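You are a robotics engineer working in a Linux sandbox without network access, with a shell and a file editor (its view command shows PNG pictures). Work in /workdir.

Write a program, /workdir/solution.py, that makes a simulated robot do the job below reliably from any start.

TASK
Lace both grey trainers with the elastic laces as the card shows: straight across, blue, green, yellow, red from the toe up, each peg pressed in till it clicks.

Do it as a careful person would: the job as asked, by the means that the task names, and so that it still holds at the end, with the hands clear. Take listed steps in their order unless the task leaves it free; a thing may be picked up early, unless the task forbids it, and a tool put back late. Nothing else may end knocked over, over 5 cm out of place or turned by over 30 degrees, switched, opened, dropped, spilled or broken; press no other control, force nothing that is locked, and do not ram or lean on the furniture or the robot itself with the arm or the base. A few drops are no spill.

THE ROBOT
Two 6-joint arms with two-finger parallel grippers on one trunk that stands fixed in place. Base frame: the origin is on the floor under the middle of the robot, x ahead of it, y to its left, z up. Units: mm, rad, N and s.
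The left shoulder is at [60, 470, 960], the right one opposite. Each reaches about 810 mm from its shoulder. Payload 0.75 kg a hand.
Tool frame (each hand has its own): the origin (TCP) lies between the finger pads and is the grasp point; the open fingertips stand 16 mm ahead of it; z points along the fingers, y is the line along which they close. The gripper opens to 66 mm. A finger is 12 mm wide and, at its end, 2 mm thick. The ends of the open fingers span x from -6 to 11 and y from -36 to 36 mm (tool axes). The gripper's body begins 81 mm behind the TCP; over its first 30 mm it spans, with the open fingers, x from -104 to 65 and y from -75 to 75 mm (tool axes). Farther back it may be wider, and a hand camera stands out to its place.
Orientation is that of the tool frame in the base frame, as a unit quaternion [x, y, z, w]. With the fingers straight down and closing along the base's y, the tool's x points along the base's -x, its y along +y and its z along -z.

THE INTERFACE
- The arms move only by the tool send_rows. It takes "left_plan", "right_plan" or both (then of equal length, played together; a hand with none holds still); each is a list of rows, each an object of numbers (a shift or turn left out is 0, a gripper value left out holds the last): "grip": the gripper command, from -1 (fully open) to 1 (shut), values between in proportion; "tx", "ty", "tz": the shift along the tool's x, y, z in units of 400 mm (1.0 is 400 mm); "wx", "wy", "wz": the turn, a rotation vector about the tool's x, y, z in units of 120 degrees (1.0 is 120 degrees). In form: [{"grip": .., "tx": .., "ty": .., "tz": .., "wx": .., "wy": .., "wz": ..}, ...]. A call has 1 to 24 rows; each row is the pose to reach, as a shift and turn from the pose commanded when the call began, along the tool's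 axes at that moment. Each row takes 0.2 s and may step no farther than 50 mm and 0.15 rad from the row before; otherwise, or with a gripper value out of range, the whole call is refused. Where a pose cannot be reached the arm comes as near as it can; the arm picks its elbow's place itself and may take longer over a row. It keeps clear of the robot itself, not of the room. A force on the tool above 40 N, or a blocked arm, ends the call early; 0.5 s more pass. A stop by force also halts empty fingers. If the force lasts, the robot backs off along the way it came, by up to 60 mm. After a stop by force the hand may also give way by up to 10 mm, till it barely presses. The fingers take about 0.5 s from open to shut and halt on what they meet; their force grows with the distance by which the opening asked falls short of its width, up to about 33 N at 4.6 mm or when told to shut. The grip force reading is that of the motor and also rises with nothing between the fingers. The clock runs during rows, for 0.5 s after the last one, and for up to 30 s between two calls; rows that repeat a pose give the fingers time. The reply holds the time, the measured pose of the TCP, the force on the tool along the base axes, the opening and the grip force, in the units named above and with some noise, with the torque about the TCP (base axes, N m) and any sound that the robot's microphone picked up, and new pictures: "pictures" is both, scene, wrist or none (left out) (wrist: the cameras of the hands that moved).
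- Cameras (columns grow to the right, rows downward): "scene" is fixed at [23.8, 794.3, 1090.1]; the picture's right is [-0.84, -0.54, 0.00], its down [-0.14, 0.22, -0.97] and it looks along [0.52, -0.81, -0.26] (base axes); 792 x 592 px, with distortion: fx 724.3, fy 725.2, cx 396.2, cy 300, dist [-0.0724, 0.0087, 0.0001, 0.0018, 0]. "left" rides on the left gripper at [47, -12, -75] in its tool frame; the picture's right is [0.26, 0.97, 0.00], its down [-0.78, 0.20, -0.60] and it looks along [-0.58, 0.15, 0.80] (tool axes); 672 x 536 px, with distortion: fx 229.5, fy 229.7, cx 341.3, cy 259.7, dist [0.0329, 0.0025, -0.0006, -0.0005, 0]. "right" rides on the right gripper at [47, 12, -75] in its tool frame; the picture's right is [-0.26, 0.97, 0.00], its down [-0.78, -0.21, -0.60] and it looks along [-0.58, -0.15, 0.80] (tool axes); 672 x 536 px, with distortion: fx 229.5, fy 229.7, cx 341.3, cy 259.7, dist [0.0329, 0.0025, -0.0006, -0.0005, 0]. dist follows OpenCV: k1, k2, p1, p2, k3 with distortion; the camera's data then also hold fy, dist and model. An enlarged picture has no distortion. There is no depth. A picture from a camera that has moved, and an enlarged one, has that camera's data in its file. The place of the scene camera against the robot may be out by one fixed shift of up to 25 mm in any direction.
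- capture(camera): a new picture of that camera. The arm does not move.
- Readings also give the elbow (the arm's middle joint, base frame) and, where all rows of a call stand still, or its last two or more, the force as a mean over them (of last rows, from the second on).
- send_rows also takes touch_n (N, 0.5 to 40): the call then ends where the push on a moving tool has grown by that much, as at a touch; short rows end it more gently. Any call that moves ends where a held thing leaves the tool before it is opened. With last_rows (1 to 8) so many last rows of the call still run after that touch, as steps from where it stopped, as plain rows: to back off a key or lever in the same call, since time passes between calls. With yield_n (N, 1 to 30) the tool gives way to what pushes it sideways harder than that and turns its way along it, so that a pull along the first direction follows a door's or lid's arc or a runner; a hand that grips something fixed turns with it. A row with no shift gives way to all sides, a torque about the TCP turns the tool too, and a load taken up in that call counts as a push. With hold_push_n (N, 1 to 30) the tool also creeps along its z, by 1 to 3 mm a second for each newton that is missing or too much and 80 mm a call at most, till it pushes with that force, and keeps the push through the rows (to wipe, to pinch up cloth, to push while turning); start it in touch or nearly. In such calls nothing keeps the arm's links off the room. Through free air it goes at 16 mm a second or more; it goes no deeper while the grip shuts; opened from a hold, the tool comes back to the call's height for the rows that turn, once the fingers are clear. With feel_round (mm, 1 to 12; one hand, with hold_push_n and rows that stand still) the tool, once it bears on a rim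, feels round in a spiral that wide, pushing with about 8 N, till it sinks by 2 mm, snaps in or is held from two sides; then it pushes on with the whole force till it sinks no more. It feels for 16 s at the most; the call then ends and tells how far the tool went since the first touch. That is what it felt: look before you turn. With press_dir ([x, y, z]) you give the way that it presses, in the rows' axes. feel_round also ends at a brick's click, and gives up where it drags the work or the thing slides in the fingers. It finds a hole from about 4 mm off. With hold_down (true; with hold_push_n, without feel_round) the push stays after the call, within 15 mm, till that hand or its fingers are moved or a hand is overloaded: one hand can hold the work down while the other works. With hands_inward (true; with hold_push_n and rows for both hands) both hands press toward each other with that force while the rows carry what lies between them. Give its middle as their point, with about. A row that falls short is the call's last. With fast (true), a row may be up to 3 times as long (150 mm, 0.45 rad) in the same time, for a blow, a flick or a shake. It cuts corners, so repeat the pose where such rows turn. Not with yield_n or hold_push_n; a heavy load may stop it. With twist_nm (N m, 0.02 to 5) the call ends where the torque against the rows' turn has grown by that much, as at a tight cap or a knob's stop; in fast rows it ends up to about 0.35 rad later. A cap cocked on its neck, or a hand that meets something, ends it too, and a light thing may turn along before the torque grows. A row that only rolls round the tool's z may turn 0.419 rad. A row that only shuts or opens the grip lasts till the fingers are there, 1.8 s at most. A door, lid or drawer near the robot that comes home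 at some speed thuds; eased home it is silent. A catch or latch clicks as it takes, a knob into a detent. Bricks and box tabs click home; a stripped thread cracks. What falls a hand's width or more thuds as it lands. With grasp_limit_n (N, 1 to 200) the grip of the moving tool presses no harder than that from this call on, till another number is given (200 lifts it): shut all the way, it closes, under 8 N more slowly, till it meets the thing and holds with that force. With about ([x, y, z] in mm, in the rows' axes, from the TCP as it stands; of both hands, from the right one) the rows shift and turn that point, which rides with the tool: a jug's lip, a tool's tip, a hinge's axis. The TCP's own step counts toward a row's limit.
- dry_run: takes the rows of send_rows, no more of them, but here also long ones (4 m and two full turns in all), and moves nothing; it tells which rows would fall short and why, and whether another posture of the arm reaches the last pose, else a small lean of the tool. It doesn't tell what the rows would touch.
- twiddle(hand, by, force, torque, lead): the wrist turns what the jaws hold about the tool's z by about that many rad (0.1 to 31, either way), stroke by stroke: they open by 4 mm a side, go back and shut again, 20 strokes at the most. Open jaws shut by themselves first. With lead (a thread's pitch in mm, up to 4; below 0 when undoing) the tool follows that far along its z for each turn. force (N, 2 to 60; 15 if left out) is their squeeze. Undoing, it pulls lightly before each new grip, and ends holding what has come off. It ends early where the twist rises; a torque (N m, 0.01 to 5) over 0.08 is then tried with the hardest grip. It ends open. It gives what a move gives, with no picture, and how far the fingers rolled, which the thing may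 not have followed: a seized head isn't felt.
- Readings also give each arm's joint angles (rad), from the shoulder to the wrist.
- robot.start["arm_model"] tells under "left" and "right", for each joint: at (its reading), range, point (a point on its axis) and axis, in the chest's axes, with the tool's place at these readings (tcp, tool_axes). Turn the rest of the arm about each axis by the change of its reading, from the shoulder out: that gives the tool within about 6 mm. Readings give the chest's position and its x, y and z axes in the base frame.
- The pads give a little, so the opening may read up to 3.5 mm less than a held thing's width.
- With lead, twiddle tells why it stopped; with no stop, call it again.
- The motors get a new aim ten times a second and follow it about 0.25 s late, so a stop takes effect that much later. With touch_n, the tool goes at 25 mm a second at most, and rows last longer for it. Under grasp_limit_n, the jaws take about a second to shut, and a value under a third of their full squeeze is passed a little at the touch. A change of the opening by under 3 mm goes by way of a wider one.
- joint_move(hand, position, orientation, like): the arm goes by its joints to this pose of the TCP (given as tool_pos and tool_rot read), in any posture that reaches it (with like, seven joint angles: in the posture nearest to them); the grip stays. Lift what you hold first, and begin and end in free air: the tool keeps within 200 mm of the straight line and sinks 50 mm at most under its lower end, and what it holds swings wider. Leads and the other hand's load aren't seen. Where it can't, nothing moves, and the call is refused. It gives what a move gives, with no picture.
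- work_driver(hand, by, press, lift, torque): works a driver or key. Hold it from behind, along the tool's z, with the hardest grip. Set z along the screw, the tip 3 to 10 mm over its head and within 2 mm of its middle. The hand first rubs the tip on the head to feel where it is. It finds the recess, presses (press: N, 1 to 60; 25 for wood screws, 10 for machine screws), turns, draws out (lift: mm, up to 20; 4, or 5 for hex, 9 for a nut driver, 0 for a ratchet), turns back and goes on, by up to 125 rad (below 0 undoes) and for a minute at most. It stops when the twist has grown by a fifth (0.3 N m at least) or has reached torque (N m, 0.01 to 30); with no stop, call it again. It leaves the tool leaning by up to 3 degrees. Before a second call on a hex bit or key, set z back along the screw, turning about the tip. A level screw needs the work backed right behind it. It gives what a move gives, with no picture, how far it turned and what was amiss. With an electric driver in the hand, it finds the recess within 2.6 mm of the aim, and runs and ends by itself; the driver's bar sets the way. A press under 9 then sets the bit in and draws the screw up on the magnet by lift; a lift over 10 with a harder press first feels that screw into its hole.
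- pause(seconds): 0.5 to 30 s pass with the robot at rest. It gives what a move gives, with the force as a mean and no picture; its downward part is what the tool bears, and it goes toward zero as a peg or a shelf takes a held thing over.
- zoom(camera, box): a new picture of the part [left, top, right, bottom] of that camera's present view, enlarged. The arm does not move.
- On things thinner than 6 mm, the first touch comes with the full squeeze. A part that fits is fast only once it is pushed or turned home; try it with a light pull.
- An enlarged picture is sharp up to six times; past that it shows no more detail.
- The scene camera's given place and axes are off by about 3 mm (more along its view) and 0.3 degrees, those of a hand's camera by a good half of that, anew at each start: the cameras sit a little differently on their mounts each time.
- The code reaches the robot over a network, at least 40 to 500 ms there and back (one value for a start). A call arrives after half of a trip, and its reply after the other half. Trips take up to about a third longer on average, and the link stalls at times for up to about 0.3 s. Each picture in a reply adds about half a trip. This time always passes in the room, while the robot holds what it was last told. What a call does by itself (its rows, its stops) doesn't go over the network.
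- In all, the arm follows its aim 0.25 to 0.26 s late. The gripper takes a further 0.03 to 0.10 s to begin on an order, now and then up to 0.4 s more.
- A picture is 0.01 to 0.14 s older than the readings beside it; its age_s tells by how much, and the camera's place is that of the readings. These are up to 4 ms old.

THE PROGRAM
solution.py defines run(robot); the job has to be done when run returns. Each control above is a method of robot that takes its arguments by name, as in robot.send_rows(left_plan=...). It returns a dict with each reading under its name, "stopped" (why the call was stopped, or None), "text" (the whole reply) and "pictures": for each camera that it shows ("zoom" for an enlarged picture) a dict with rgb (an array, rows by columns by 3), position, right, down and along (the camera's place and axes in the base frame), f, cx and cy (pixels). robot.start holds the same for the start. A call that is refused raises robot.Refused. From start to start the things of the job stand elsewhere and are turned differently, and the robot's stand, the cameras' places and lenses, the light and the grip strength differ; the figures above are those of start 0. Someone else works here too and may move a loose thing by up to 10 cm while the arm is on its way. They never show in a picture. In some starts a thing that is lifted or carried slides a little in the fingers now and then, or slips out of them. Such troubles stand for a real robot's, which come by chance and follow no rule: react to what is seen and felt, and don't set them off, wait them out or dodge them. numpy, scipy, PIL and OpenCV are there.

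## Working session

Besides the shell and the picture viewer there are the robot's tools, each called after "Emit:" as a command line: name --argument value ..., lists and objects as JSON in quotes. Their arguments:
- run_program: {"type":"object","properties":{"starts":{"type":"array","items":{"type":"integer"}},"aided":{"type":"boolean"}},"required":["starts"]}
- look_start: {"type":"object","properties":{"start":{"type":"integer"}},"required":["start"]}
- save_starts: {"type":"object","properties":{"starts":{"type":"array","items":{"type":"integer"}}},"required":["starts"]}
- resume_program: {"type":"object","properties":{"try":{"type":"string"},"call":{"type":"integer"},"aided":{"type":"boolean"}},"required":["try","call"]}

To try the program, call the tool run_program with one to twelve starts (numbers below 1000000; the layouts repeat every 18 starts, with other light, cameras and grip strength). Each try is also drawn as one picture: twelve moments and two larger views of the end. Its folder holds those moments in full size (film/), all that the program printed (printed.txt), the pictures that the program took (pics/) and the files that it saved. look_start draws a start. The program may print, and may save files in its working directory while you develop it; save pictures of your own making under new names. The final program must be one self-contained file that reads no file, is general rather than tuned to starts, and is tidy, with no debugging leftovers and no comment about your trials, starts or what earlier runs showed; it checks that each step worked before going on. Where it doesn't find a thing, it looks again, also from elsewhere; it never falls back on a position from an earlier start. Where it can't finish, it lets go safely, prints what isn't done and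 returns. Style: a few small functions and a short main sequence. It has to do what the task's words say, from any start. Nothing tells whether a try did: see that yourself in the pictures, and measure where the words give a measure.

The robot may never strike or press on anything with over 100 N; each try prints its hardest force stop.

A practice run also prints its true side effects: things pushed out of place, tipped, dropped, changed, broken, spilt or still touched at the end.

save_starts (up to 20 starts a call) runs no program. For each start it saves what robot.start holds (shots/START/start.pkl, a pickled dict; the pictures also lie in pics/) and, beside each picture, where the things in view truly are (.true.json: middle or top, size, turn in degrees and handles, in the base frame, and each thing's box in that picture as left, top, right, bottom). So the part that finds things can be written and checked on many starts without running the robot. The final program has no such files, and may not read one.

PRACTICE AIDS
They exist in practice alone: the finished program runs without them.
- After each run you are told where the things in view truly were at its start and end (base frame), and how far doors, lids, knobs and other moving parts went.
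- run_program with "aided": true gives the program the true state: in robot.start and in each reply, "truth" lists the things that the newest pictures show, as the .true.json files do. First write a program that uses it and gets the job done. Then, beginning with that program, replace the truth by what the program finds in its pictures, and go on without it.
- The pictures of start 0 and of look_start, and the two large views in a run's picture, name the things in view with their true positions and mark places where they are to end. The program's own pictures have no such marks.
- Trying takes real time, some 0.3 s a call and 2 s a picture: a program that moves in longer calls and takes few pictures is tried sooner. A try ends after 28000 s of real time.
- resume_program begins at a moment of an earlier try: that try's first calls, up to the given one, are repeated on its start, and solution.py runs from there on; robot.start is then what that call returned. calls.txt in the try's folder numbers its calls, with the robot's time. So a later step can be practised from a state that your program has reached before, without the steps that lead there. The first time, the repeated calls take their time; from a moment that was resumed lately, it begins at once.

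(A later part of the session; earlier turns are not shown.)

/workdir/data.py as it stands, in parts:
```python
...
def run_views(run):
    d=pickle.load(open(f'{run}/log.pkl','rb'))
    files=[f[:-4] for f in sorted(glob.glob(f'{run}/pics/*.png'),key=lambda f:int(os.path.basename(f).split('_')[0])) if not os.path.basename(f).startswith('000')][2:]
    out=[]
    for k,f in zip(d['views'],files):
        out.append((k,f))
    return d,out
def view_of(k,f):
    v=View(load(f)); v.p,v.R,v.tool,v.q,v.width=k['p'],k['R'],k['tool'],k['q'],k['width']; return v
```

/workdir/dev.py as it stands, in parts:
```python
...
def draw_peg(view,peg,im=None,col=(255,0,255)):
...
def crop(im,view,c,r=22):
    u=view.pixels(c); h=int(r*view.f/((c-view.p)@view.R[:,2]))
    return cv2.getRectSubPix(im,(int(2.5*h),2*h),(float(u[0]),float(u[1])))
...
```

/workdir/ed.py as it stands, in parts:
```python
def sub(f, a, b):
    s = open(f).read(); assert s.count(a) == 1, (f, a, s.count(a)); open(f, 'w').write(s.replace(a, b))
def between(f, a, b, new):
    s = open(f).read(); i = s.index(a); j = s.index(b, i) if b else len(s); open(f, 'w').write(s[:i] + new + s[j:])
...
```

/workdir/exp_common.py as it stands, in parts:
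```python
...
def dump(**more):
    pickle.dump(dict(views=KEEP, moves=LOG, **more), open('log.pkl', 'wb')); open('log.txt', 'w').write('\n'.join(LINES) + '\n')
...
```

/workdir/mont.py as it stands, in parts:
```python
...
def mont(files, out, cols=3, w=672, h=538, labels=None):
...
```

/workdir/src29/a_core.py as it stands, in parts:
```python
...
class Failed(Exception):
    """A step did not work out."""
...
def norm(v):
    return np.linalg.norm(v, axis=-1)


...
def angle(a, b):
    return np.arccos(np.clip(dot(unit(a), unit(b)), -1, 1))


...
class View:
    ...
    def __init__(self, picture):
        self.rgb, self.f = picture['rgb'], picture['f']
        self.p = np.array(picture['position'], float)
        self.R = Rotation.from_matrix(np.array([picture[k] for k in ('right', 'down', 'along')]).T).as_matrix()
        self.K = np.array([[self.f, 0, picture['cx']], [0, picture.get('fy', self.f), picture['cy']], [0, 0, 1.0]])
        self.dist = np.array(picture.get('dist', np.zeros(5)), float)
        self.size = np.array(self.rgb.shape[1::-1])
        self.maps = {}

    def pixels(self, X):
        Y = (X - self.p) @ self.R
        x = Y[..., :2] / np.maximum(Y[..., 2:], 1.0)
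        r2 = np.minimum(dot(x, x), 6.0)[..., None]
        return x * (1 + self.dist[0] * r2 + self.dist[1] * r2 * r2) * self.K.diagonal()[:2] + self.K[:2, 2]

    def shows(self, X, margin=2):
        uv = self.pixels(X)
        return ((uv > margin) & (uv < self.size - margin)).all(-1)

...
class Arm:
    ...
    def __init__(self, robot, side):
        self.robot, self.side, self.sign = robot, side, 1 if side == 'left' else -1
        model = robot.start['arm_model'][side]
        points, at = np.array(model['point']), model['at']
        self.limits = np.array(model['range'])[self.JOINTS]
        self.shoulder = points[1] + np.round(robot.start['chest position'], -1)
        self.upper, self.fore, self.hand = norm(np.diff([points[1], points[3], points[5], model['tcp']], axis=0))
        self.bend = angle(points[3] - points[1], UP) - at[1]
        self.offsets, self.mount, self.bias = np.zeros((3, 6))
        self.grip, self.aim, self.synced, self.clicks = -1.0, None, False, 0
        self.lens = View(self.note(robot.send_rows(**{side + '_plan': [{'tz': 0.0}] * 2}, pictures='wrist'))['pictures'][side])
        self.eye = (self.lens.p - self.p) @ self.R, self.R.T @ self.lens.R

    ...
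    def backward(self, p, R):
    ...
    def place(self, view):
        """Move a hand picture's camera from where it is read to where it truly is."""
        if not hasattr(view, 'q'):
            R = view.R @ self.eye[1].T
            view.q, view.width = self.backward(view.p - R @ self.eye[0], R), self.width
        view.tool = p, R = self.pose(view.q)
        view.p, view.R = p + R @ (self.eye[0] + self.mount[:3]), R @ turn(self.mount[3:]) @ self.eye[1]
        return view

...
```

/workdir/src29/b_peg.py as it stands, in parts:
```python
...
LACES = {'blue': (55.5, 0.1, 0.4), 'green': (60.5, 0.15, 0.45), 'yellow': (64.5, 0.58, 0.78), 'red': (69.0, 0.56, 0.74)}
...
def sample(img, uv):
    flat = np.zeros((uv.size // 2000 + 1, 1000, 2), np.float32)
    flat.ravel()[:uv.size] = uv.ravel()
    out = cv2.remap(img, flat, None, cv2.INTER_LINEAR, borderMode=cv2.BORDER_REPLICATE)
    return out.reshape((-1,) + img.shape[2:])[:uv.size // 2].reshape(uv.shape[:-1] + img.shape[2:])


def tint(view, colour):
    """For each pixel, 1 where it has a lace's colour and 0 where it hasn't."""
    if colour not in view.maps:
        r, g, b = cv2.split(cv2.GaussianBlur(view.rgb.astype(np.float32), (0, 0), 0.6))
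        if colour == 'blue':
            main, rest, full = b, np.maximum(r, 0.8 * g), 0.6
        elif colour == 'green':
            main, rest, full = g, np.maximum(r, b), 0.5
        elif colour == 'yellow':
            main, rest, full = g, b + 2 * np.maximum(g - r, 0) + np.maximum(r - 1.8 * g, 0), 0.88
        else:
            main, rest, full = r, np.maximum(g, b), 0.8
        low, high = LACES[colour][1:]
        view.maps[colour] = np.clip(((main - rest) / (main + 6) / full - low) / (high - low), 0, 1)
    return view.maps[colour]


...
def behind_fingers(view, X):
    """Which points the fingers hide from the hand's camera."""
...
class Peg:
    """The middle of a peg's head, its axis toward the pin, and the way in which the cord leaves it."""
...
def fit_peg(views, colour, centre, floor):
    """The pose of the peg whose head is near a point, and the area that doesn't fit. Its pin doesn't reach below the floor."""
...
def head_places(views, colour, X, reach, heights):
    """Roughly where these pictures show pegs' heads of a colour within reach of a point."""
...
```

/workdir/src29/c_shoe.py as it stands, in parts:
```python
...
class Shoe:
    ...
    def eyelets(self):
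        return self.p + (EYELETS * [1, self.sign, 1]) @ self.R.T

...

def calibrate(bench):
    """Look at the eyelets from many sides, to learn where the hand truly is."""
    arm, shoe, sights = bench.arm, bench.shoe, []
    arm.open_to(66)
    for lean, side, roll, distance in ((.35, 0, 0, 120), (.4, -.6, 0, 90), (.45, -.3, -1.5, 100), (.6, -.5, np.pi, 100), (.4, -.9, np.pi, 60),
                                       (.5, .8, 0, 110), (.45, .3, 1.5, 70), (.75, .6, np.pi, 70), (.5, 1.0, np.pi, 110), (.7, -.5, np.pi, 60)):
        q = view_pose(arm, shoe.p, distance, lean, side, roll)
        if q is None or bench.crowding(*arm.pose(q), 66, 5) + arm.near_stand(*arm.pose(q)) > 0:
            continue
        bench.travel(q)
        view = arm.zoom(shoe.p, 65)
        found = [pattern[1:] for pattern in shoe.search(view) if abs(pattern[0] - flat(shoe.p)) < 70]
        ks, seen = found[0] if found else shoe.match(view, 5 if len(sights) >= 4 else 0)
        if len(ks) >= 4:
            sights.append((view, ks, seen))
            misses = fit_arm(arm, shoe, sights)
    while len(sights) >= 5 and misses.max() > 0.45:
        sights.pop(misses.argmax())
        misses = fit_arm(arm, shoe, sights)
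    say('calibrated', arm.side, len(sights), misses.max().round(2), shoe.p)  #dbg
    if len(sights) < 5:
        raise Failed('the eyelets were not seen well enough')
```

```bash
cd /workdir && cat t63.py; cat t52.py; cat data.py; cat dev.py; cat ed.py; cat show2.py; cat st.py
```

```text
from data import *
P=np.array([[x,y,z] for x,z in ((25,-4),(0,1),(-25,5.5)) for y in (-28,28)]+[[75,0,-17],[90,0,-20],[75,15,-17],[75,-15,-17]])
for run,ns in (('028',(1,2,3,4,7,11,13,17)),('029',(18,21,23,24,26,27,28,30,32,33,34,35))):
  for n in ns:
    d,vs=run_views(f'runs/{run}_start{n}'); out=[]
    for side in ('left','right'):
        o=d['out'][side]; r=[]
        for k,f in vs:
            if k['side']==side and 'calibrate' in k['by'] and norm(k['args'][0]-o['p'])<40:
                v=view_of(k,f); X=o['p']+P@o['R'].T; ok=v.shows(X,8)&~behind_fingers(v,X)
                c=sample(cv2.blur(v.rgb.astype(np.float32),(7,7)),v.pixels(X[ok]))
                r.append(np.r_[np.median(c[:,[0,2]]/c[:,1:2],axis=0),np.median(c)])
        r=np.array(r); out.append('%s r/g %.3f±%.3f b/g %.3f±%.3f lum %3.0f-%3.0f'%(side[0],np.median(r[:,0]),r[:,0].std(),np.median(r[:,1]),r[:,1].std(),r[:,2].min(),r[:,2].max()))
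    print(n,' | '.join(out))
from data import *
import time
LEVEL[0]=2; KEEP+=[{},{}]; ims=[]
for run,n,side,i,k in (('027',0,'left',37,1),('027',6,'right',108,5),('025',5,'right',215,6),('025',12,'right',232,6),('027',12,'right',52,0),('027',12,'right',57,0)):
    d,vs=run_views(f'runs/{run}_start{n}'); B=benches(n,d)[side]; colour=COLOURS[k//2]
    views=[view_of(*vs[j]) for j in (i-2,i-1)]; X=vs[i-1][0]['args'][0]
    B.shoe.clicked[:k//2*2]=True; B.other.clicked[:k//2*2]=True
    if X[2]>790:
        B.shoe.clicked[k^1]=True
        if n==12: B.shoe.clicked[2:5]=False
        B.shoe.fit([(views[0],*B.shoe.search(views[0])[0][1:])],300,1,rough=True)
    for kk,f in vs:
        if kk['side']==side and 'survey' in kk['by']+['survey']*('overlook' in kk['by']) and B.board_score<6: B.board_score=max(B.board_score,5); B.find_board(view_of(kk,f))
    B.views_of=lambda *a: views; B.arm.open_to=lambda *a: None
    t=time.time(); pegs=B.inspect(colour,X); print('t',time.time()-t,[c-B.shoe.p for c in B.clutter])
    free=note_home(B.shoe,colour,pegs,[])
    try: pl=choose(B,colour,free,k); print('->',pl[-1],by_cord(pl[2]),time.time()-t)
    except Failed as e: print(e)
    for v in views:
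        im=v.rgb.copy()
        for g in pegs:
            c=cord_piece(views,colour,g); cv2.polylines(im,[v.pixels(c.centre+np.outer([-4,4],c.axis)).astype(np.int32)],False,(255,255,255),3)
        for c in B.clutter: cv2.circle(im,tuple(v.pixels(c).astype(int)),int(7*v.scale(c)),(0,255,255),2)
        ims.append(im)
    print('cord heights',[B.above(cord_piece(views,colour,g).centre).round(1) for g in pegs])
mont(ims,'v/a.png',4,400,320,['']*len(ims))
from dev import *
def run_views(run):
    d=pickle.load(open(f'{run}/log.pkl','rb'))
    files=[f[:-4] for f in sorted(glob.glob(f'{run}/pics/*.png'),key=lambda f:int(os.path.basename(f).split('_')[0])) if not os.path.basename(f).startswith('000')][2:]
    out=[]
    for k,f in zip(d['views'],files):
        out.append((k,f))
    return d,out
def view_of(k,f):
    v=View(load(f)); v.p,v.R,v.tool,v.q,v.width=k['p'],k['R'],k['tool'],k['q'],k['width']; return v
import pickle,sys,glob,json,os
exec(open('/workdir/src/a_core.py').read()); [exec(open(f).read(),globals()) for f in sorted(glob.glob('/workdir/src/*.py'))[1:]]
from mont import mont
np.set_printoptions(suppress=True,linewidth=200,precision=2)
class Fake:
    def send_rows(s,**k): return s.start
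    def __init__(s,n): s.start=pickle.load(open(f'/workdir/shots/{int(n)%18}/start.pkl','rb'))
def draw_peg(view,peg,im=None,col=(255,0,255)):
    im=view.rgb.copy() if im is None else im
    F=frame(peg.axis,peg.cord); P=lambda X:(view.pixels(peg.centre+np.array(X)@F.T)*16).astype(np.int32)
    X=np.vstack([np.c_[r*CIRCLE,np.full(48,z)] for r,z in ((4.2,-6),(5.26,-5.56),(5.7,-4.5),(5.7,5.8))])
    cv2.polylines(im,[P(np.c_[4.2*CIRCLE,np.full(48,-6)])],True,col,1,cv2.LINE_AA,4)
    cv2.polylines(im,[cv2.convexHull(P(X))],True,col,1,cv2.LINE_AA,4)
    cv2.polylines(im,[P([[0,0,6],[0,0,14]])],False,(0,255,255),2,cv2.LINE_AA,4)
    cv2.polylines(im,[P([[6,0,0],[14,0,0]])],False,(255,255,255),1,cv2.LINE_AA,4)
    return im
def crop(im,view,c,r=22):
    u=view.pixels(c); h=int(r*view.f/((c-view.p)@view.R[:,2]))
    return cv2.getRectSubPix(im,(int(2.5*h),2*h),(float(u[0]),float(u[1])))
from PIL import Image
def load(f):
    d=json.load(open(f+'.json')); d['rgb']=np.array(Image.open(f+'.png').convert('RGB')); return d
_z,_n=Arm.zoom,Arm.note
exec(open('/workdir/exp_common.py').read()); Arm.zoom,Arm.note=_z,_n; np.set_printoptions(precision=2)
def benches(n,d):
    shoes=[Shoe(s,d['out'][k]['p'],d['out'][k]['R']) for k,s in (('left',1),('right',-1))]; B={}
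    for side,sh in zip(('left','right'),shoes):
        o=d['out'][side]; A=Arm(Fake(n),side); A.offsets,A.mount,A.eye=o['offsets'],o['mount'],o['eye']; B[side]=Bench(A,sh,shoes[side=='left'])
    return B
def sub(f, a, b):
    s = open(f).read(); assert s.count(a) == 1, (f, a, s.count(a)); open(f, 'w').write(s.replace(a, b))
def between(f, a, b, new):
    s = open(f).read(); i = s.index(a); j = s.index(b, i) if b else len(s); open(f, 'w').write(s[:i] + new + s[j:])
A, B, C, D, E, F, G = ['src/' + n + '.py' for n in ('a_core', 'b_peg', 'c_shoe', 'd_bench', 'e_plan', 'f_act', 'g_main')]
from data import *
run,cols,w,r=sys.argv[1],int(sys.argv[2]),int(sys.argv[3]),float(sys.argv[4]); ims=[];lab=[]
for a in sys.argv[5:]:
    n,ks=a.split(':'); d,vs=run_views(f'runs/{run}_start{n}')
    for k in ks.split(','):
        for i in range(int(k.split('-')[0]),int(k.split('-')[-1])+1):
            kk,f=vs[i-1]; v=view_of(kk,f); im=(255*(v.rgb/255.)**.7).astype(np.uint8); c=kk['args'][0]
            if 'held' in kk: g=Peg(*kk['held']).moved(*v.tool); im=draw_peg(v,g,im); c=g.centre
            for g in kk.get('pegs',[]): im=draw_peg(v,Peg(*g),im)
            ims.append(crop(im,v,c,r) if r else im); lab.append(f'{n} #{i}')
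mont(ims,'v/a.png',cols,w,int(w*.8),lab)
import sys,glob,re,collections
run=sys.argv[1]
for f in sorted(glob.glob(f'runs/{run}_start*/log.txt'),key=lambda f:int(f.split('start')[1].split('/')[0])):
    out=[];cur=''
    for l in open(f):
        w=l.split()
        if len(w)<3: continue
        if w[2]=='take': cur+=' '+w[3]+{'True':'D','False':'r','cord':'c'}[w[4]]
        elif w[2]=='press': cur+='+' if w[-1]=='True' else '-'
        elif w[2]=='lay': cur+='L'
        elif w[2]=='tamp': cur+=' '+w[3]+'T'
        elif w[2]=='FAILED': cur+='!'+{'click':'clk','moved':'mov','slipped':'slip','reached':'nogrip','found':'nf','stopped':'STOP','peg':'miss','reach':'oor','hand':'bad'}.get(w[-1],w[-1])
        elif w[2]=='LACE': out.append(f'{w[3][0]}{w[4][0].upper()}{"" if w[5]=="1" else "xx"}@{w[0]}:{cur}'); cur=''
        elif w[2] in('SYNC','REFUSED'): cur+='<'+w[2]+'>'
    print(f.split('start')[1].split('/')[0],' | '.join(out),cur)
```

```bash
cd /workdir; time python3 t63.py; python3 st.py 029
```

```text
1 l r/g 0.998±0.020 b/g 0.982±0.034 lum 119-141 | r r/g 1.008±0.002 b/g 0.961±0.004 lum 116-147
2 l r/g 0.998±0.003 b/g 1.029±0.008 lum  86-120 | r r/g 1.057±0.007 b/g 1.000±0.009 lum  92-115
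3 l r/g 0.970±0.004 b/g 1.016±0.009 lum  80-100 | r r/g 0.965±0.010 b/g 1.009±0.019 lum  80-124
4 l r/g 1.039±0.002 b/g 0.983±0.006 lum  90-118 | r r/g 1.107±0.001 b/g 0.960±0.007 lum 103-161
7 l r/g 0.946±0.007 b/g 1.065±0.013 lum 123-159 | r r/g 1.028±0.009 b/g 0.996±0.018 lum 113-159
11 l r/g 1.001±0.015 b/g 1.004±0.033 lum  55- 84 | r r/g 1.015±0.003 b/g 1.030±0.011 lum 126-184
13 l r/g 0.964±0.005 b/g 1.037±0.010 lum 123-137 | r r/g 0.935±0.004 b/g 1.051±0.009 lum 136-188
17 l r/g 0.998±0.005 b/g 1.002±0.009 lum  66-110 | r r/g 0.967±0.004 b/g 1.021±0.011 lum  92-126
18 l r/g 0.996±0.003 b/g 0.997±0.009 lum 107-158 | r r/g 1.055±0.022 b/g 0.957±0.030 lum 109-153
21 l r/g 1.039±0.003 b/g 0.974±0.007 lum  95-119 | r r/g 1.044±0.037 b/g 0.965±0.046 lum  90-157
23 l r/g 1.063±0.005 b/g 0.937±0.009 lum  94-121 | r r/g 1.054±0.002 b/g 0.942±0.007 lum  94-128
24 l r/g 1.015±0.003 b/g 0.965±0.006 lum  98-126 | r r/g 1.123±0.009 b/g 0.907±0.018 lum  78-113
26 l r/g 1.008±0.005 b/g 0.970±0.010 lum  98-127 | r r/g 1.071±0.004 b/g 0.923±0.006 lum 103-142
27 l r/g 0.983±0.003 b/g 1.025±0.008 lum  86-107 | r r/g 0.964±0.003 b/g 1.030±0.008 lum  95-130
28 l r/g 0.953±0.004 b/g 1.053±0.010 lum 102-145 | r r/g 0.973±0.003 b/g 1.030±0.007 lum 101-124
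30 l r/g 1.016±0.004 b/g 0.991±0.009 lum 115-152 | r r/g 0.998±0.003 b/g 0.994±0.007 lum  91-118
32 l r/g 1.056±0.006 b/g 0.968±0.010 lum  75-101 | r r/g 1.039±0.013 b/g 0.962±0.025 lum  87-108
33 l r/g 1.036±0.006 b/g 0.967±0.010 lum  61-114 | r r/g 1.056±0.007 b/g 0.950±0.010 lum  87-114
34 l r/g 0.923±0.006 b/g 1.093±0.014 lum 112-160 | r r/g 0.945±0.004 b/g 1.154±0.013 lum 144-177
35 l r/g 1.068±0.027 b/g 0.922±0.031 lum  69-114 | r r/g 1.026±0.004 b/g 1.006±0.009 lum  90-143
18 lB@314: 1cL 1D+ 0D!badL 0D+ | rB@651: 0rL 0D+ 1rL 1r!miss!nogrip 1D!finger 1D!finger 1r!miss 1cL 1cL 1D+ | lG@797: 3rL 3D+ 2D+ | rG@911: 2D+ 3D+ | lY@1020: 5D+ 4D+ | rY@1417: 4rL 4rL 4D+!nogrip 5D!finger 5D!miss 5rL 5rL 5rL 5D!miss 5D+ | lR@1566: 7rL 7D+ 6D+ | rR@1714: 6rL 6D+ 7D+ | lB@1725: | rB@1734: | lG@1744: | rG@1753: | lY@1764: | rY@1774: | lR@1785: | rR@1794: 
21 lB@273: 1D+ 0D+ | rB@439: 0rL 0D+ 1D+ | lG@559: 3D-+ 2D+ | rG@739: 2D+ 3D-!clk 3cL 3D+ | lY@875: 5rL 5D+ 4D+ | rY@1189: 4D!miss 4D+ 5D----!eyeletL 5D!badL 5D+ | lR@1382: 7D+ 6D+ | rR@1740: 6D+ 7cL 7D-!clk 7T- 7T- 7T- 7D!finger 7D---+ | lB@1750: | rB@1761: | lG@1772: | rG@1781: | lY@1792: | rY@1802: | lR@1810: | rR@1821: 
23 lB@291: 1D+ 0D+ | rB@446: 0rL 0D+ 1D+ | lG@551: 3D+ 2D+ | rG@717: 2rL 2D+ 3D+ | lY@883: 5rL 5D+ 4D!mov 4D+ | rY@1004: 4D+ 5D+ | lR@1158: 7rL 7D+ 6D+ | rR@1280: 6D+ 7D+ | lB@1291: | rB@1301: | lG@1311: | rG@1323: | lY@1335: | rY@1345: | lR@1355: | rR@1366: 
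24 lB@438: 1D+ 0rL 0D!miss 0rL 0D-!clk 0rL 0rL 0D+ | rBxx@964: 1rL 1rL 1D-!clk 1D!badL 1D!nfL 1D!nfL 1r!mov 1D+ 0D!miss 0rL 0rL 0rL 0D!badL 0D+ | lG@1070: 3D+ 2D+ | rG@1169: 3D+ 2D+ | lY@1283: 5D+ 4D+ | rY@1514: 5r!slip 5rL 5D-!clk 5D+ 4D+ | lR@1889:!nf!nf!nf 7D+ 6D+ | rR@2030: 7rL 7D+ 6D+ | lB@2042: | rB@2054: | lG@2063: | rG@2072: | lY@2082: | rY@2097: | lR@2106: | rR@2115: 
26 lB@268: 1D+ 0D-!clk 0T+ | rB@435: 1rL 1D+ 0D+ | lG@559: 3D+ 2D+ | rG@683: 3D+ 2D+ | lY@799: 5D+ 4D+ | rY@951: 5rL 5D+ 4D+ | lR@1110: 7rL 7D+ 6D+ | rR@1249: 7D+ 6D-+ | lB@1260: | rB@1272: | lG@1282: | rG@1293: | lY@1305: | rY@1315: | lR@1326: | rR@1336: 
27 lB@445: 1rL 1c!miss 1rL 1rL 1D+ 0D+ | rB@580: 1D+ 0D+ | lG@702: 3D+ 2D+ | rG@862: 3rL 3D+ 2D+ | lY@1033: 5rL 5D+ 4D+ | rY@1207: 5rL 5D+ 4D+ | lRxx@1752: 7r!miss 7r!miss 7r!mov 7r!miss 7r!STOP 7r!finger 7r!miss 7c!STOP 7r!mov 7r!mov 7c!mov 7r!miss 7r!finger 7D!miss | rR@1870: 7D+ 6D+ | lB@1882: | rB@1895: | lG@1906: | rG@1917: | lY@1936: | rY@1947: | lR@2143: 7rL 7D+ 6D+ | rR@2154: 
28 lB@279: 1rL 1D+ 0D+ | rB@451: 1cL 1cL 1D+ 0D+ | lG@556: 3D+ 2D+ | rG@666: 3D+ 2D+ | lY@782: 5D+ 4D+ | rY@887: 5D+ 4D+ | lR@1028: 7rL 7D+ 6D+ | rR@1222: 7rL 7D+ 6D+ | lB@1234: | rB@1246: | lG@1255: | rG@1264: | lY@1276: | rY@1293: | lR@1304: | rR@1314: 
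30 lB@239: 1D+ 0D+ | rBxx@678: 0rL 0D+ 1r!miss 1rL 1D!miss 1rL 1D!miss 1cL 1cL 1cL 1cL 1cL!nogrip 1D+ | lG@782: 3D+ 2D+ | rG@945: 2rL 2D!STOP 2D+ 3D+ | lY@1124: 5rL 5D!STOP 5D+ 4D+ | rY@1232: 4D+ 5D+ | lR@1367: 7rL 7D+ 6D+ | rR@1675: 6D-!clk 6rL 6D-!clk 6rL 6D+ 7D+ | lB@1686: | rB@1697: | lG@1708: | rG@1718: | lY@1728: | rY@1738: | lR@1747: | rR@1758: 
32 lB@271: 1D+ 0rL 0D+ | rB@434: 1rL 1D+ 0D+ | lG@551: 3D+ 2D+ | rG@660: 3D+ 2D+ | lY@814: 5rL 5D+ 4D+ | rY@936: 5D+ 4D+ | lR@1141: 7D!STOP 7rL 7D+ 6D+ | rR@1310: 7D+ 6D--+ | lB@1320: | rB@1330: | lG@1344: | rG@1355: | lY@1366: | rY@1376: | lR@1387: | rR@1397: 
33 lB@302: 1D+ 0D+ | rB@423: 1D+ 0D+ | lG@570: 3D+ 2D+ | rG@754: 3cL 3D+ 2D+ | lY@943: 5D!badL 5D+ 4D+ | rY@1072: 5D+ 4D+ | lR@1199: 7D+ 6D+ | rR@1324: 7D+ 6D+ | lB@1336: | rB@1348: | lG@1361: | rG@1373: | lY@1397: | rY@1408: | lR@1421: | rR@1432: 
34 lBxx@431: 0D+!nf!nf!nf!nf!nf!nf!nf!nf!nf!nf!nf!nf!nf | rBxx@681: 1D+!nf!nf!nf!nf!nf!nf!nf!nf!nf!nf!nf!nf!nf | lG@897: 2D+ 3D!badL 3D-!clk 3T+ | rG@1170: 3rL 3D!nfL 3D+ 2D!badL 2D+ | lY@1295: 4D+ 5D+ | rY@1462: 5rL 5D+ 4D+ | lR@1721: 6D-!clk 6T+ 7D!miss 7cL 7D--+  7cL 7rL 7rL 7rL 7rL 7rL 7rL 7rL 7rL 7rL
35 lB@286: 1rL 1D+ 0D+ | rB@418: 1D!miss 1D+ 0D+ | lG@573: 3rL 3D+ 2D+ | rG@694: 3D+ 2D+ | lY@805: 5D+ 4D+ | rY@914: 5D+ 4D+ | lR@1161: 7rL 7rL 7D+ 6D!badL 6D+ | rRxx@2122: 7D!miss!nf!nf!nf!nf!nf!nf!nf!nf!nf!nf!nf!nf!nf | lB@2134: | rB@2144: | lG@2155: | rG@2165: | lY@2184: | rY@2201: 
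real	0m5.261s
user	0m4.954s
sys	0m0.429s
```

```bash
cd /workdir && awk '$1>=1207 && $1<=1420' runs/029_start27/log.txt | cut -c1-220
```

```text
1207 #130   shoe [[0, 1, 2, 3, 4, 5, 6, 7], [0, 1, 2, 3, 4, 5, 6, 7]] [ 0.3 -0.2] -0.1 [0.1 0.3 0.6 0.1 0.2 0.1 0.2 0.1 0.1 0.2 0.4 0.1 0.7 0.3 0.1 0.1]
1207 #130  see yellow ['(-11 -30 8|-0.2 0.2 -1.0|-0.2 1.0 0.2)', '(-11 30 8|-0.1 -0.2 -1.0|-0.2 -1.0 0.2)'] 3
1207 #130   seated 4 True [-0.3  0.   0.5] 9.0
1207 #130   seated 5 True [ 0.1 -0.1  0.2] 3.0
1207 #130 LACE right yellow 1
1218 #132  see red ['(-35 241 -70|-0.1 -0.1 1.0|-1.0 -0.2 -0.1)'] 2
1229 #134  see red ['(-35 241 -70|-0.1 -0.1 1.0|-1.0 -0.2 -0.1)'] 2
1229 #134   plan 0 0.0 1000.0 roll -20 slant 135 flip 1 lean 43
1229 #134   plan 5 0.3 6.3 roll -60 slant 145 flip 1 lean 38
1229 #134   plan 11 9.7 10.7 roll -90 slant 145 flip 0 lean 40
1229 #134  take 7 False roll -60 slant 145 flip 1 lean 38 left
1236 #135   track [-0.  -0.5 -0.3] 18
1255 #135   at [ -0.7  -0.1 -15.2] 5 width 0.0
1255 #135  FAILED the grip missed the peg
1266 #137  see red ['(-35 241 -71|0.0 -0.1 1.0|-1.0 -0.2 -0.0)'] 1
1274 #139  see red ['(-35 241 -70|-0.1 -0.1 1.0|-1.0 -0.2 -0.1)'] 2
1274 #139   plan 0 0.0 1000.0 roll -30 slant 175 flip 0 lean 8
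1274 #139   plan 5 3.1 6.2 roll -70 slant 145 flip 1 lean 39
1274 #139   plan 11 9.4 10.7 roll -90 slant 146 flip 0 lean 40
1274 #139  take 7 False roll -70 slant 145 flip 1 lean 39 left
1283 #140   track [-0.  -0.6 -0.3] 19
1301 #140   at [  0.   -0.7 -14.6] 5 width 0.0
1301 #140  FAILED the grip missed the peg
1314 #142  see red ['(-35 241 -70|-0.0 -0.2 1.0|-1.0 -0.2 -0.1)'] 1
1322 #144  see red ['(-36 241 -71|-0.0 -0.0 1.0|-1.0 -0.1 -0.0)', '(-105 243 -71|-0.0 -0.0 1.0|1.0 -0.2 0.0)'] 2
1322 #144   plan 0 0.0 1000.0 roll -10 slant 165 flip 0 lean 14
1322 #144   plan 0 0.0 1000.0 roll 30 slant 175 flip 0 lean 6
1322 #144   plan 5 3.0 5.9 roll -60 slant 135 flip 0 lean 46
1322 #144   plan 5 3.2 6.7 roll 70 slant 135 flip 1 lean 46
1322 #144   plan 11 11.5 9.2 roll -53 slant 135 flip 0 lean 45
1322 #144   plan 11 10.9 7.0 roll 67 slant 140 flip 0 lean 41
1322 #144  take 7 False roll -60 slant 135 flip 0 lean 46 left
1331 #145   track [0.1 0.9 0.8] 91
1331 #145  FAILED the lace has moved
1344 #147  see red ['(-35 241 -71|-0.0 -0.0 1.0|-1.0 -0.1 -0.0)'] 1
1352 #149  see red ['(-35 241 -71|-0.1 -0.1 1.0|-1.0 -0.2 -0.1)'] 2
1352 #149   plan 0 0.0 1000.0 roll 40 slant 155 flip 0 lean 19
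1352 #149   plan 5 5.8 6.3 roll -60 slant 145 flip 1 lean 37
1352 #149   plan 11 9.6 9.5 roll -92 slant 144 flip 0 lean 40
1352 #149  take 7 False roll -60 slant 145 flip 1 lean 37 left
1359 #150   track [-0.1  0.1 -0. ] 22
1377 #150   at [ -0.9  -0.8 -14.7] 5 width 0.0
1377 #150  FAILED the grip missed the peg
1387 #152  see red ['(-36 241 -71|-0.0 -0.0 1.0|-1.0 -0.1 -0.0)'] 1
1396 #154  see red ['(-35 241 -72|-0.0 -0.0 1.0|-1.0 -0.1 -0.0)', '(-105 244 -71|0.0 -0.0 1.0|1.0 -0.2 -0.0)'] 2
1396 #154   plan 0 0.0 1000.0 roll 40 slant 165 flip 1 lean 12
1396 #154   plan 0 0.0 1000.0 roll 20 slant 175 flip 0 lean 5
1396 #154   plan 5 5.5 6.2 roll -90 slant 145 flip 1 lean 36
1396 #154   plan 5 0.6 9.4 roll 70 slant 145 flip 1 lean 36
1396 #154   plan 11 9.5 8.6 roll -96 slant 142 flip 0 lean 39
1396 #154   plan 11 9.6 6.9 roll 94 slant 141 flip 1 lean 40
1396 #154  take 7 False roll 70 slant 145 flip 1 lean 36 left
1402 #155   track [0.5 0.1 0. ] 42
1412 #155 STOP ['stopped in row 5 (left hand): the force on the tool passed its limit at 42 N (the readings are from after the stop); the commanded pose is now the mea'] [ 0.9  0.5  2.3 -0.8  0.9 -0.5]
1412 #155  FAILED the arm was stopped
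```

```bash
cd /workdir && cat > t65.py <<'E'
from data import *
d,vs=run_views('runs/029_start27'); ims=[]
for i in (131,132,133,134,145,155):
    v=view_of(*vs[i-1]); ims.append(v.rgb)
    r,g,b=cv2.split(cv2.GaussianBlur(v.rgb.astype(np.float32),(0,0),.6))
    ims.append(cv2.cvtColor((255*tint(v,'red')).astype(np.uint8),cv2.COLOR_GRAY2RGB))
    m=(r-np.maximum(g,b)-0.5*np.abs(g-b))/(r+6)/.8
    ims.append(cv2.applyColorMap((255*np.clip(m,0,1)).astype(np.uint8),cv2.COLORMAP_TURBO)[...,::-1].copy())
mont(ims,'v/a.png',6,320,256,['']*len(ims))
E
python3 t65.py
```

```text
(no output)
```

View /workdir/v/a.png

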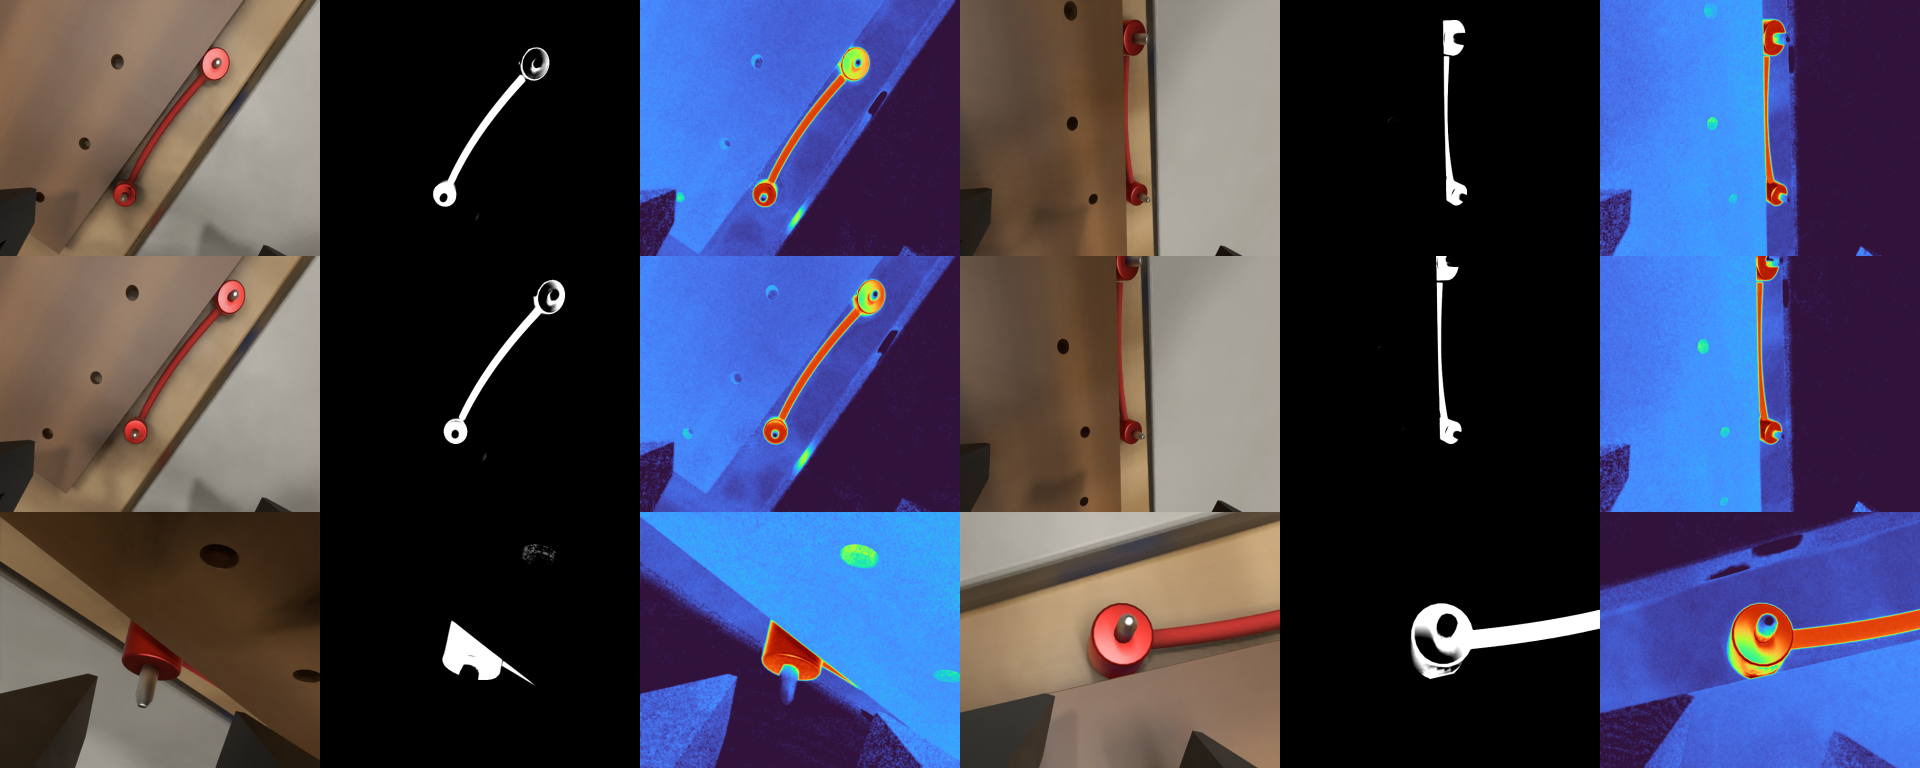

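```bash
cd /workdir && cat > p1.py <<'E'
from ed import *
between(B, "        r, g, b = cv2.split(cv2.GaussianBlur(view.rgb.astype", "    return view.maps[colour]", '''        balanced = np.minimum(view.rgb * view.gains, 255 * view.gains.min()).astype(np.float32)
        r, g, b = cv2.split(cv2.GaussianBlur(balanced, (0, 0), 0.6))
        if colour == 'blue':
            excess, full = b - np.maximum(r, 0.8 * g), 0.6 * (b + 6)
        elif colour == 'green':
            excess, full = g - np.maximum(r, b), 0.5 * (g + 6)
        elif colour == 'yellow':
            excess, full = g - b - 2 * np.maximum(g - r, 0) - np.maximum(r - 1.8 * g, 0), 0.88 * (g + 6)
        else:
            excess, full = r - np.maximum(g, b) - 0.2 * np.abs(g - b), 0.8 * (np.minimum(r, 150) + 6)
        low, high = LACES[colour][1:]
        view.maps[colour] = np.clip((excess / full - low) / (high - low), 0, 1)
''')
sub(A, "        self.maps = {}\n", "        self.gains, self.maps = np.ones(3), {}\n")
sub(A, "self.grip, self.aim, self.synced, self.clicks = -1.0, None, False, 0", "self.grip, self.aim, self.synced, self.clicks, self.gains = -1.0, None, False, 0, np.ones(3)")
sub(A, "            view.q, view.width = self.backward(view.p - R @ self.eye[0], R), self.width", "            view.q, view.width, view.gains = self.backward(view.p - R @ self.eye[0], R), self.width, self.gains")
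sub(C, "def calibrate(bench):", '''def white_balance(shoe, views):
    """The gains for red, green and blue with which the cloth between the eyelets looks grey."""
    spots = np.linspace(shoe.eyelets()[:-2], shoe.eyelets()[2:], 9)[3:6].reshape(-1, 3)
    colours = np.vstack([sample(view.rgb, view.pixels(spots))[view.shows(spots) & ~behind_fingers(view, spots)] for view in views]) + 1.0
    return np.median(colours[:, 1:2] / colours, axis=0)


def calibrate(bench):''')
sub(C, "        raise Failed('the eyelets were not seen well enough')\n", "        raise Failed('the eyelets were not seen well enough')\n    arm.gains = white_balance(shoe, [view for view, _, _ in sights])\n")
sub(C, '"""Look at the eyelets from many sides, to learn where the hand truly is."""', '"""Look at the eyelets from many sides, to learn where the hand truly is and how its camera tints the light."""')
sub('data.py', "    return d,out", """    for side in ('left','right'):
        o=d['out'].get(side)
        if o is None: continue
        cal=[view_of(k,f) for k,f in out if k['side']==side and 'calibrate' in k['by'] and norm(k['args'][0]-o['p'])<40][-6:]
        g=white_balance(Shoe(1 if side=='left' else -1,o['p'],o['R']),cal)
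        for k,f in out:
            if k['side']==side: k['gains']=g
    return d,out""")
sub('data.py', "k['q'],k['width']; return v", "k['q'],k['width']; v.gains=k.get('gains',v.gains); return v")
E
python3 p1.py && cat > t66.py <<'E'
from data import *
import re
# refit inspect pairs, and compare with a 3-view fit using the track picture
res=[]
for run,n in [(sys.argv[1],int(a)) for a in sys.argv[2:]]:
    d,vs=run_views(f'runs/{run}_start{n}'); print(n,[k['gains'].round(2) for k,f in vs if k['side']=='left'][0],[k['gains'].round(2) for k,f in vs if k['side']=='right'][0])
    L=open(f'runs/{run}_start{n}/log.txt').read().split('\n'); colour=None
    for j,l in enumerate(L):
        w=l.split()
        if len(w)>3 and w[2]=='see': colour=w[3]
        if len(w)>3 and w[2]=='track':
            i=int(w[1][1:]); kt=vs[i-1][0]
            if 'pegs' not in vs[i-2][0]: continue
            pegs=[Peg(*g) for g in vs[i-2][0]['pegs']]
            pegs=[g for g in pegs if norm(g.centre-kt['args'][0])<1]
            if not pegs: continue
            g=pegs[0]; V=[view_of(*vs[q]) for q in (i-3,i-2,i-1)]
            fl=g.centre[2]-8 if g.centre[2]<770 else 740
            g2,a2=fit_peg(V[:2],colour,g.centre,fl); g3,a3=fit_peg(V,colour,g.centre,fl)
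            out=' '.join(x.split(None,2)[2][:28] for x in L[j+1:j+4] if 'FAILED' in x)
            row=(n,i,colour,g.centre[2]>790,np.degrees([angle(g.axis,g2.axis),angle(g2.axis,g3.axis),angle(V[0].p-g.centre,V[1].p-g.centre)]).round(),round(a2),round(a3),int(w[-1]),out)
            res.append(row)
            if row[4][:2].max()>15: print(row,flush=True)
print(len(res)); pickle.dump(res,open(f'v/t66_{sys.argv[2]}.pkl','wb'))
E
(python3 t66.py 029 18 21 23 24 26 27 > v/o1.txt &  python3 t66.py 029 28 30 32 33 34 35 > v/o2.txt; wait); cat v/o1.txt v/o2.txt
```

```text
18 [1.01 1.   1.  ] [0.95 1.   1.03]
21 [0.97 1.   1.02] [0.96 1.   1.02]
23 [0.94 1.   1.06] [0.95 1.   1.06]
24 [0.99 1.   1.03] [0.89 1.   1.09]
(24, 51, 'blue', np.True_, array([80.,  1., 32.]), 16, 15, 45, 'FAILED the grip missed the p')
(24, 58, 'blue', np.True_, array([84.,  3., 33.]), 22, 21, 26, '')
(24, 85, 'blue', np.False_, array([176.,   1.,  35.]), 20, 25, 40, '')
(24, 92, 'blue', np.True_, array([178.,   3.,  38.]), 19, 17, 22, '')
(24, 118, 'blue', np.False_, array([  0., 167.,  34.]), 26, 29, 48, 'FAILED the lace has moved')
(24, 198, 'yellow', np.False_, array([89.,  1., 35.]), 18, 22, 27, '')
(24, 293, 'red', np.False_, array([179., 179.,  37.]), 21, 8, 11, '')
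26 [0.99 1.   1.03] [0.94 1.   1.07]
27 [1.02 1.   0.97] [1.04 1.   0.97]
(27, 200, 'red', np.False_, array([167.,   4.,  34.]), 11, 23, 39, 'FAILED the grip missed the p')
179
28 [1.05 1.   0.95] [1.03 1.   0.97]
30 [0.99 1.   1.  ] [1.01 1.   1.  ]
(30, 67, 'blue', np.True_, array([89.,  3., 43.]), 19, 18, 32, 'FAILED the grip missed the p')
(30, 74, 'blue', np.True_, array([81.,  3., 36.]), 22, 24, 34, 'FAILED the grip missed the p')
32 [0.95 1.   1.02] [0.97 1.   1.03]
33 [0.97 1.   1.02] [0.95 1.   1.05]
34 [1.08 1.   0.91] [1.06 1.   0.86]
35 [0.94 1.   1.07] [0.98 1.   0.99]
(35, 45, 'blue', np.False_, array([92.,  0., 35.]), 16, 24, 36, 'FAILED the grip missed the p')
145
```

```bash
cd /workdir && cat > t67.py <<'E'
from data import *
ims=[];lab=[]
for n,i,colour in ((24,51,'blue'),(24,58,'blue'),(24,85,'blue'),(24,92,'blue'),(24,118,'blue'),(24,198,'yellow'),(24,293,'red'),(27,200,'red'),(30,67,'blue'),(35,45,'blue')):
    d,vs=run_views(f'runs/029_start{n}'); kt=vs[i-1][0]
    g=[Peg(*g) for g in vs[i-2][0]['pegs'] if norm(g[0]-kt['args'][0])<1][0]
    V=[view_of(*vs[q]) for q in (i-3,i-2,i-1)]
    X=vs[i-2][0]['args'][0]
    c=min(head_places(V[:2],colour,X,64,(740,855)),key=lambda c:norm(c-g.centre))
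    fl=752 if 755<g.centre[2]<765 else 740
    g1,a1=fit_peg(V[:2],colour,c,fl); g2,a2=fit_peg(V[:2],colour,g1.centre,fl); g3,a3=fit_peg(V[:2],colour,g2.centre,fl)
    print(n,i,(c-g.centre).round(1),g.centre[2].round(),g.axis,g1.axis,round(a1),g2.axis,round(a2),g3.axis,round(a3))
    for v in V:
        im=(255*(v.rgb/255.)**.7).astype(np.uint8); ims.append(crop(draw_peg(v,g2,im),v,g.centre,18)); lab.append(f'{n} #{i}')
mont(ims,'v/a.png',6,300,240,lab)
E
python3 t67.py
```

```text
24 51 [-2.2 -2.   0.8] 809.0 [ 0.24  0.07 -0.97] [ 0.23  0.07 -0.97] 32 [-0.76  0.57 -0.32] 16 [-0.76  0.57 -0.32] 16
24 58 [-1.5 -1.5 -0. ] 808.0 [ 0.2  -0.11 -0.97] [ 0.19 -0.1  -0.98] 39 [-0.65  0.69 -0.32] 22 [-0.65  0.69 -0.32] 22
24 85 [ 0.3 -0.3 -0.2] 760.0 [ 0.5  -0.86  0.12] [-0.48  0.88 -0.04] 19 [-0.48  0.88 -0.04] 19 [-0.48  0.88 -0.04] 19
24 92 [ 0.3 -2.  -0.1] 814.0 [-0.5  -0.02 -0.87] [-0.47  0.01 -0.88] 19 [0.49 0.   0.87] 19 [0.48 0.   0.88] 19
24 118 [ 0.2  0.3 -1.4] 759.0 [0.59 0.74 0.32] [-0.59 -0.79 -0.15] 22 [0.59 0.76 0.28] 25 [0.59 0.74 0.32] 26
24 198 [ 1.1 -1.8  0.4] 762.0 [-0.38  0.22 -0.9 ] [ 0.47  0.88 -0.  ] 17 [ 0.47  0.88 -0.  ] 17 [ 0.47  0.88 -0.  ] 17
24 293 [ 0.3  0.1 -0.4] 768.0 [-0.14  0.46 -0.88] [-0.14  0.45 -0.88] 7 [-0.14  0.45 -0.88] 7 [-0.14  0.45 -0.88] 7
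27 200 [5.2 1.4 3.1] 749.0 [-0.19 -0.18 -0.96] [0.51 0.55 0.66] 40 [0.03 0.03 1.  ] 11 [0.03 0.03 1.  ] 11
30 67 [-0.  -1.7 -1.7] 814.0 [ 0.46  0.13 -0.88] [ 0.46  0.13 -0.88] 32 [-0.77  0.54 -0.35] 19 [-0.77  0.54 -0.35] 20
35 45 [ 0.9 -0.5 -3.5] 747.0 [ 0.1  -0.6  -0.79] [ 0.1  -0.6  -0.79] 35 [0.99 0.12 0.09] 16 [0.99 0.12 0.11] 16
```

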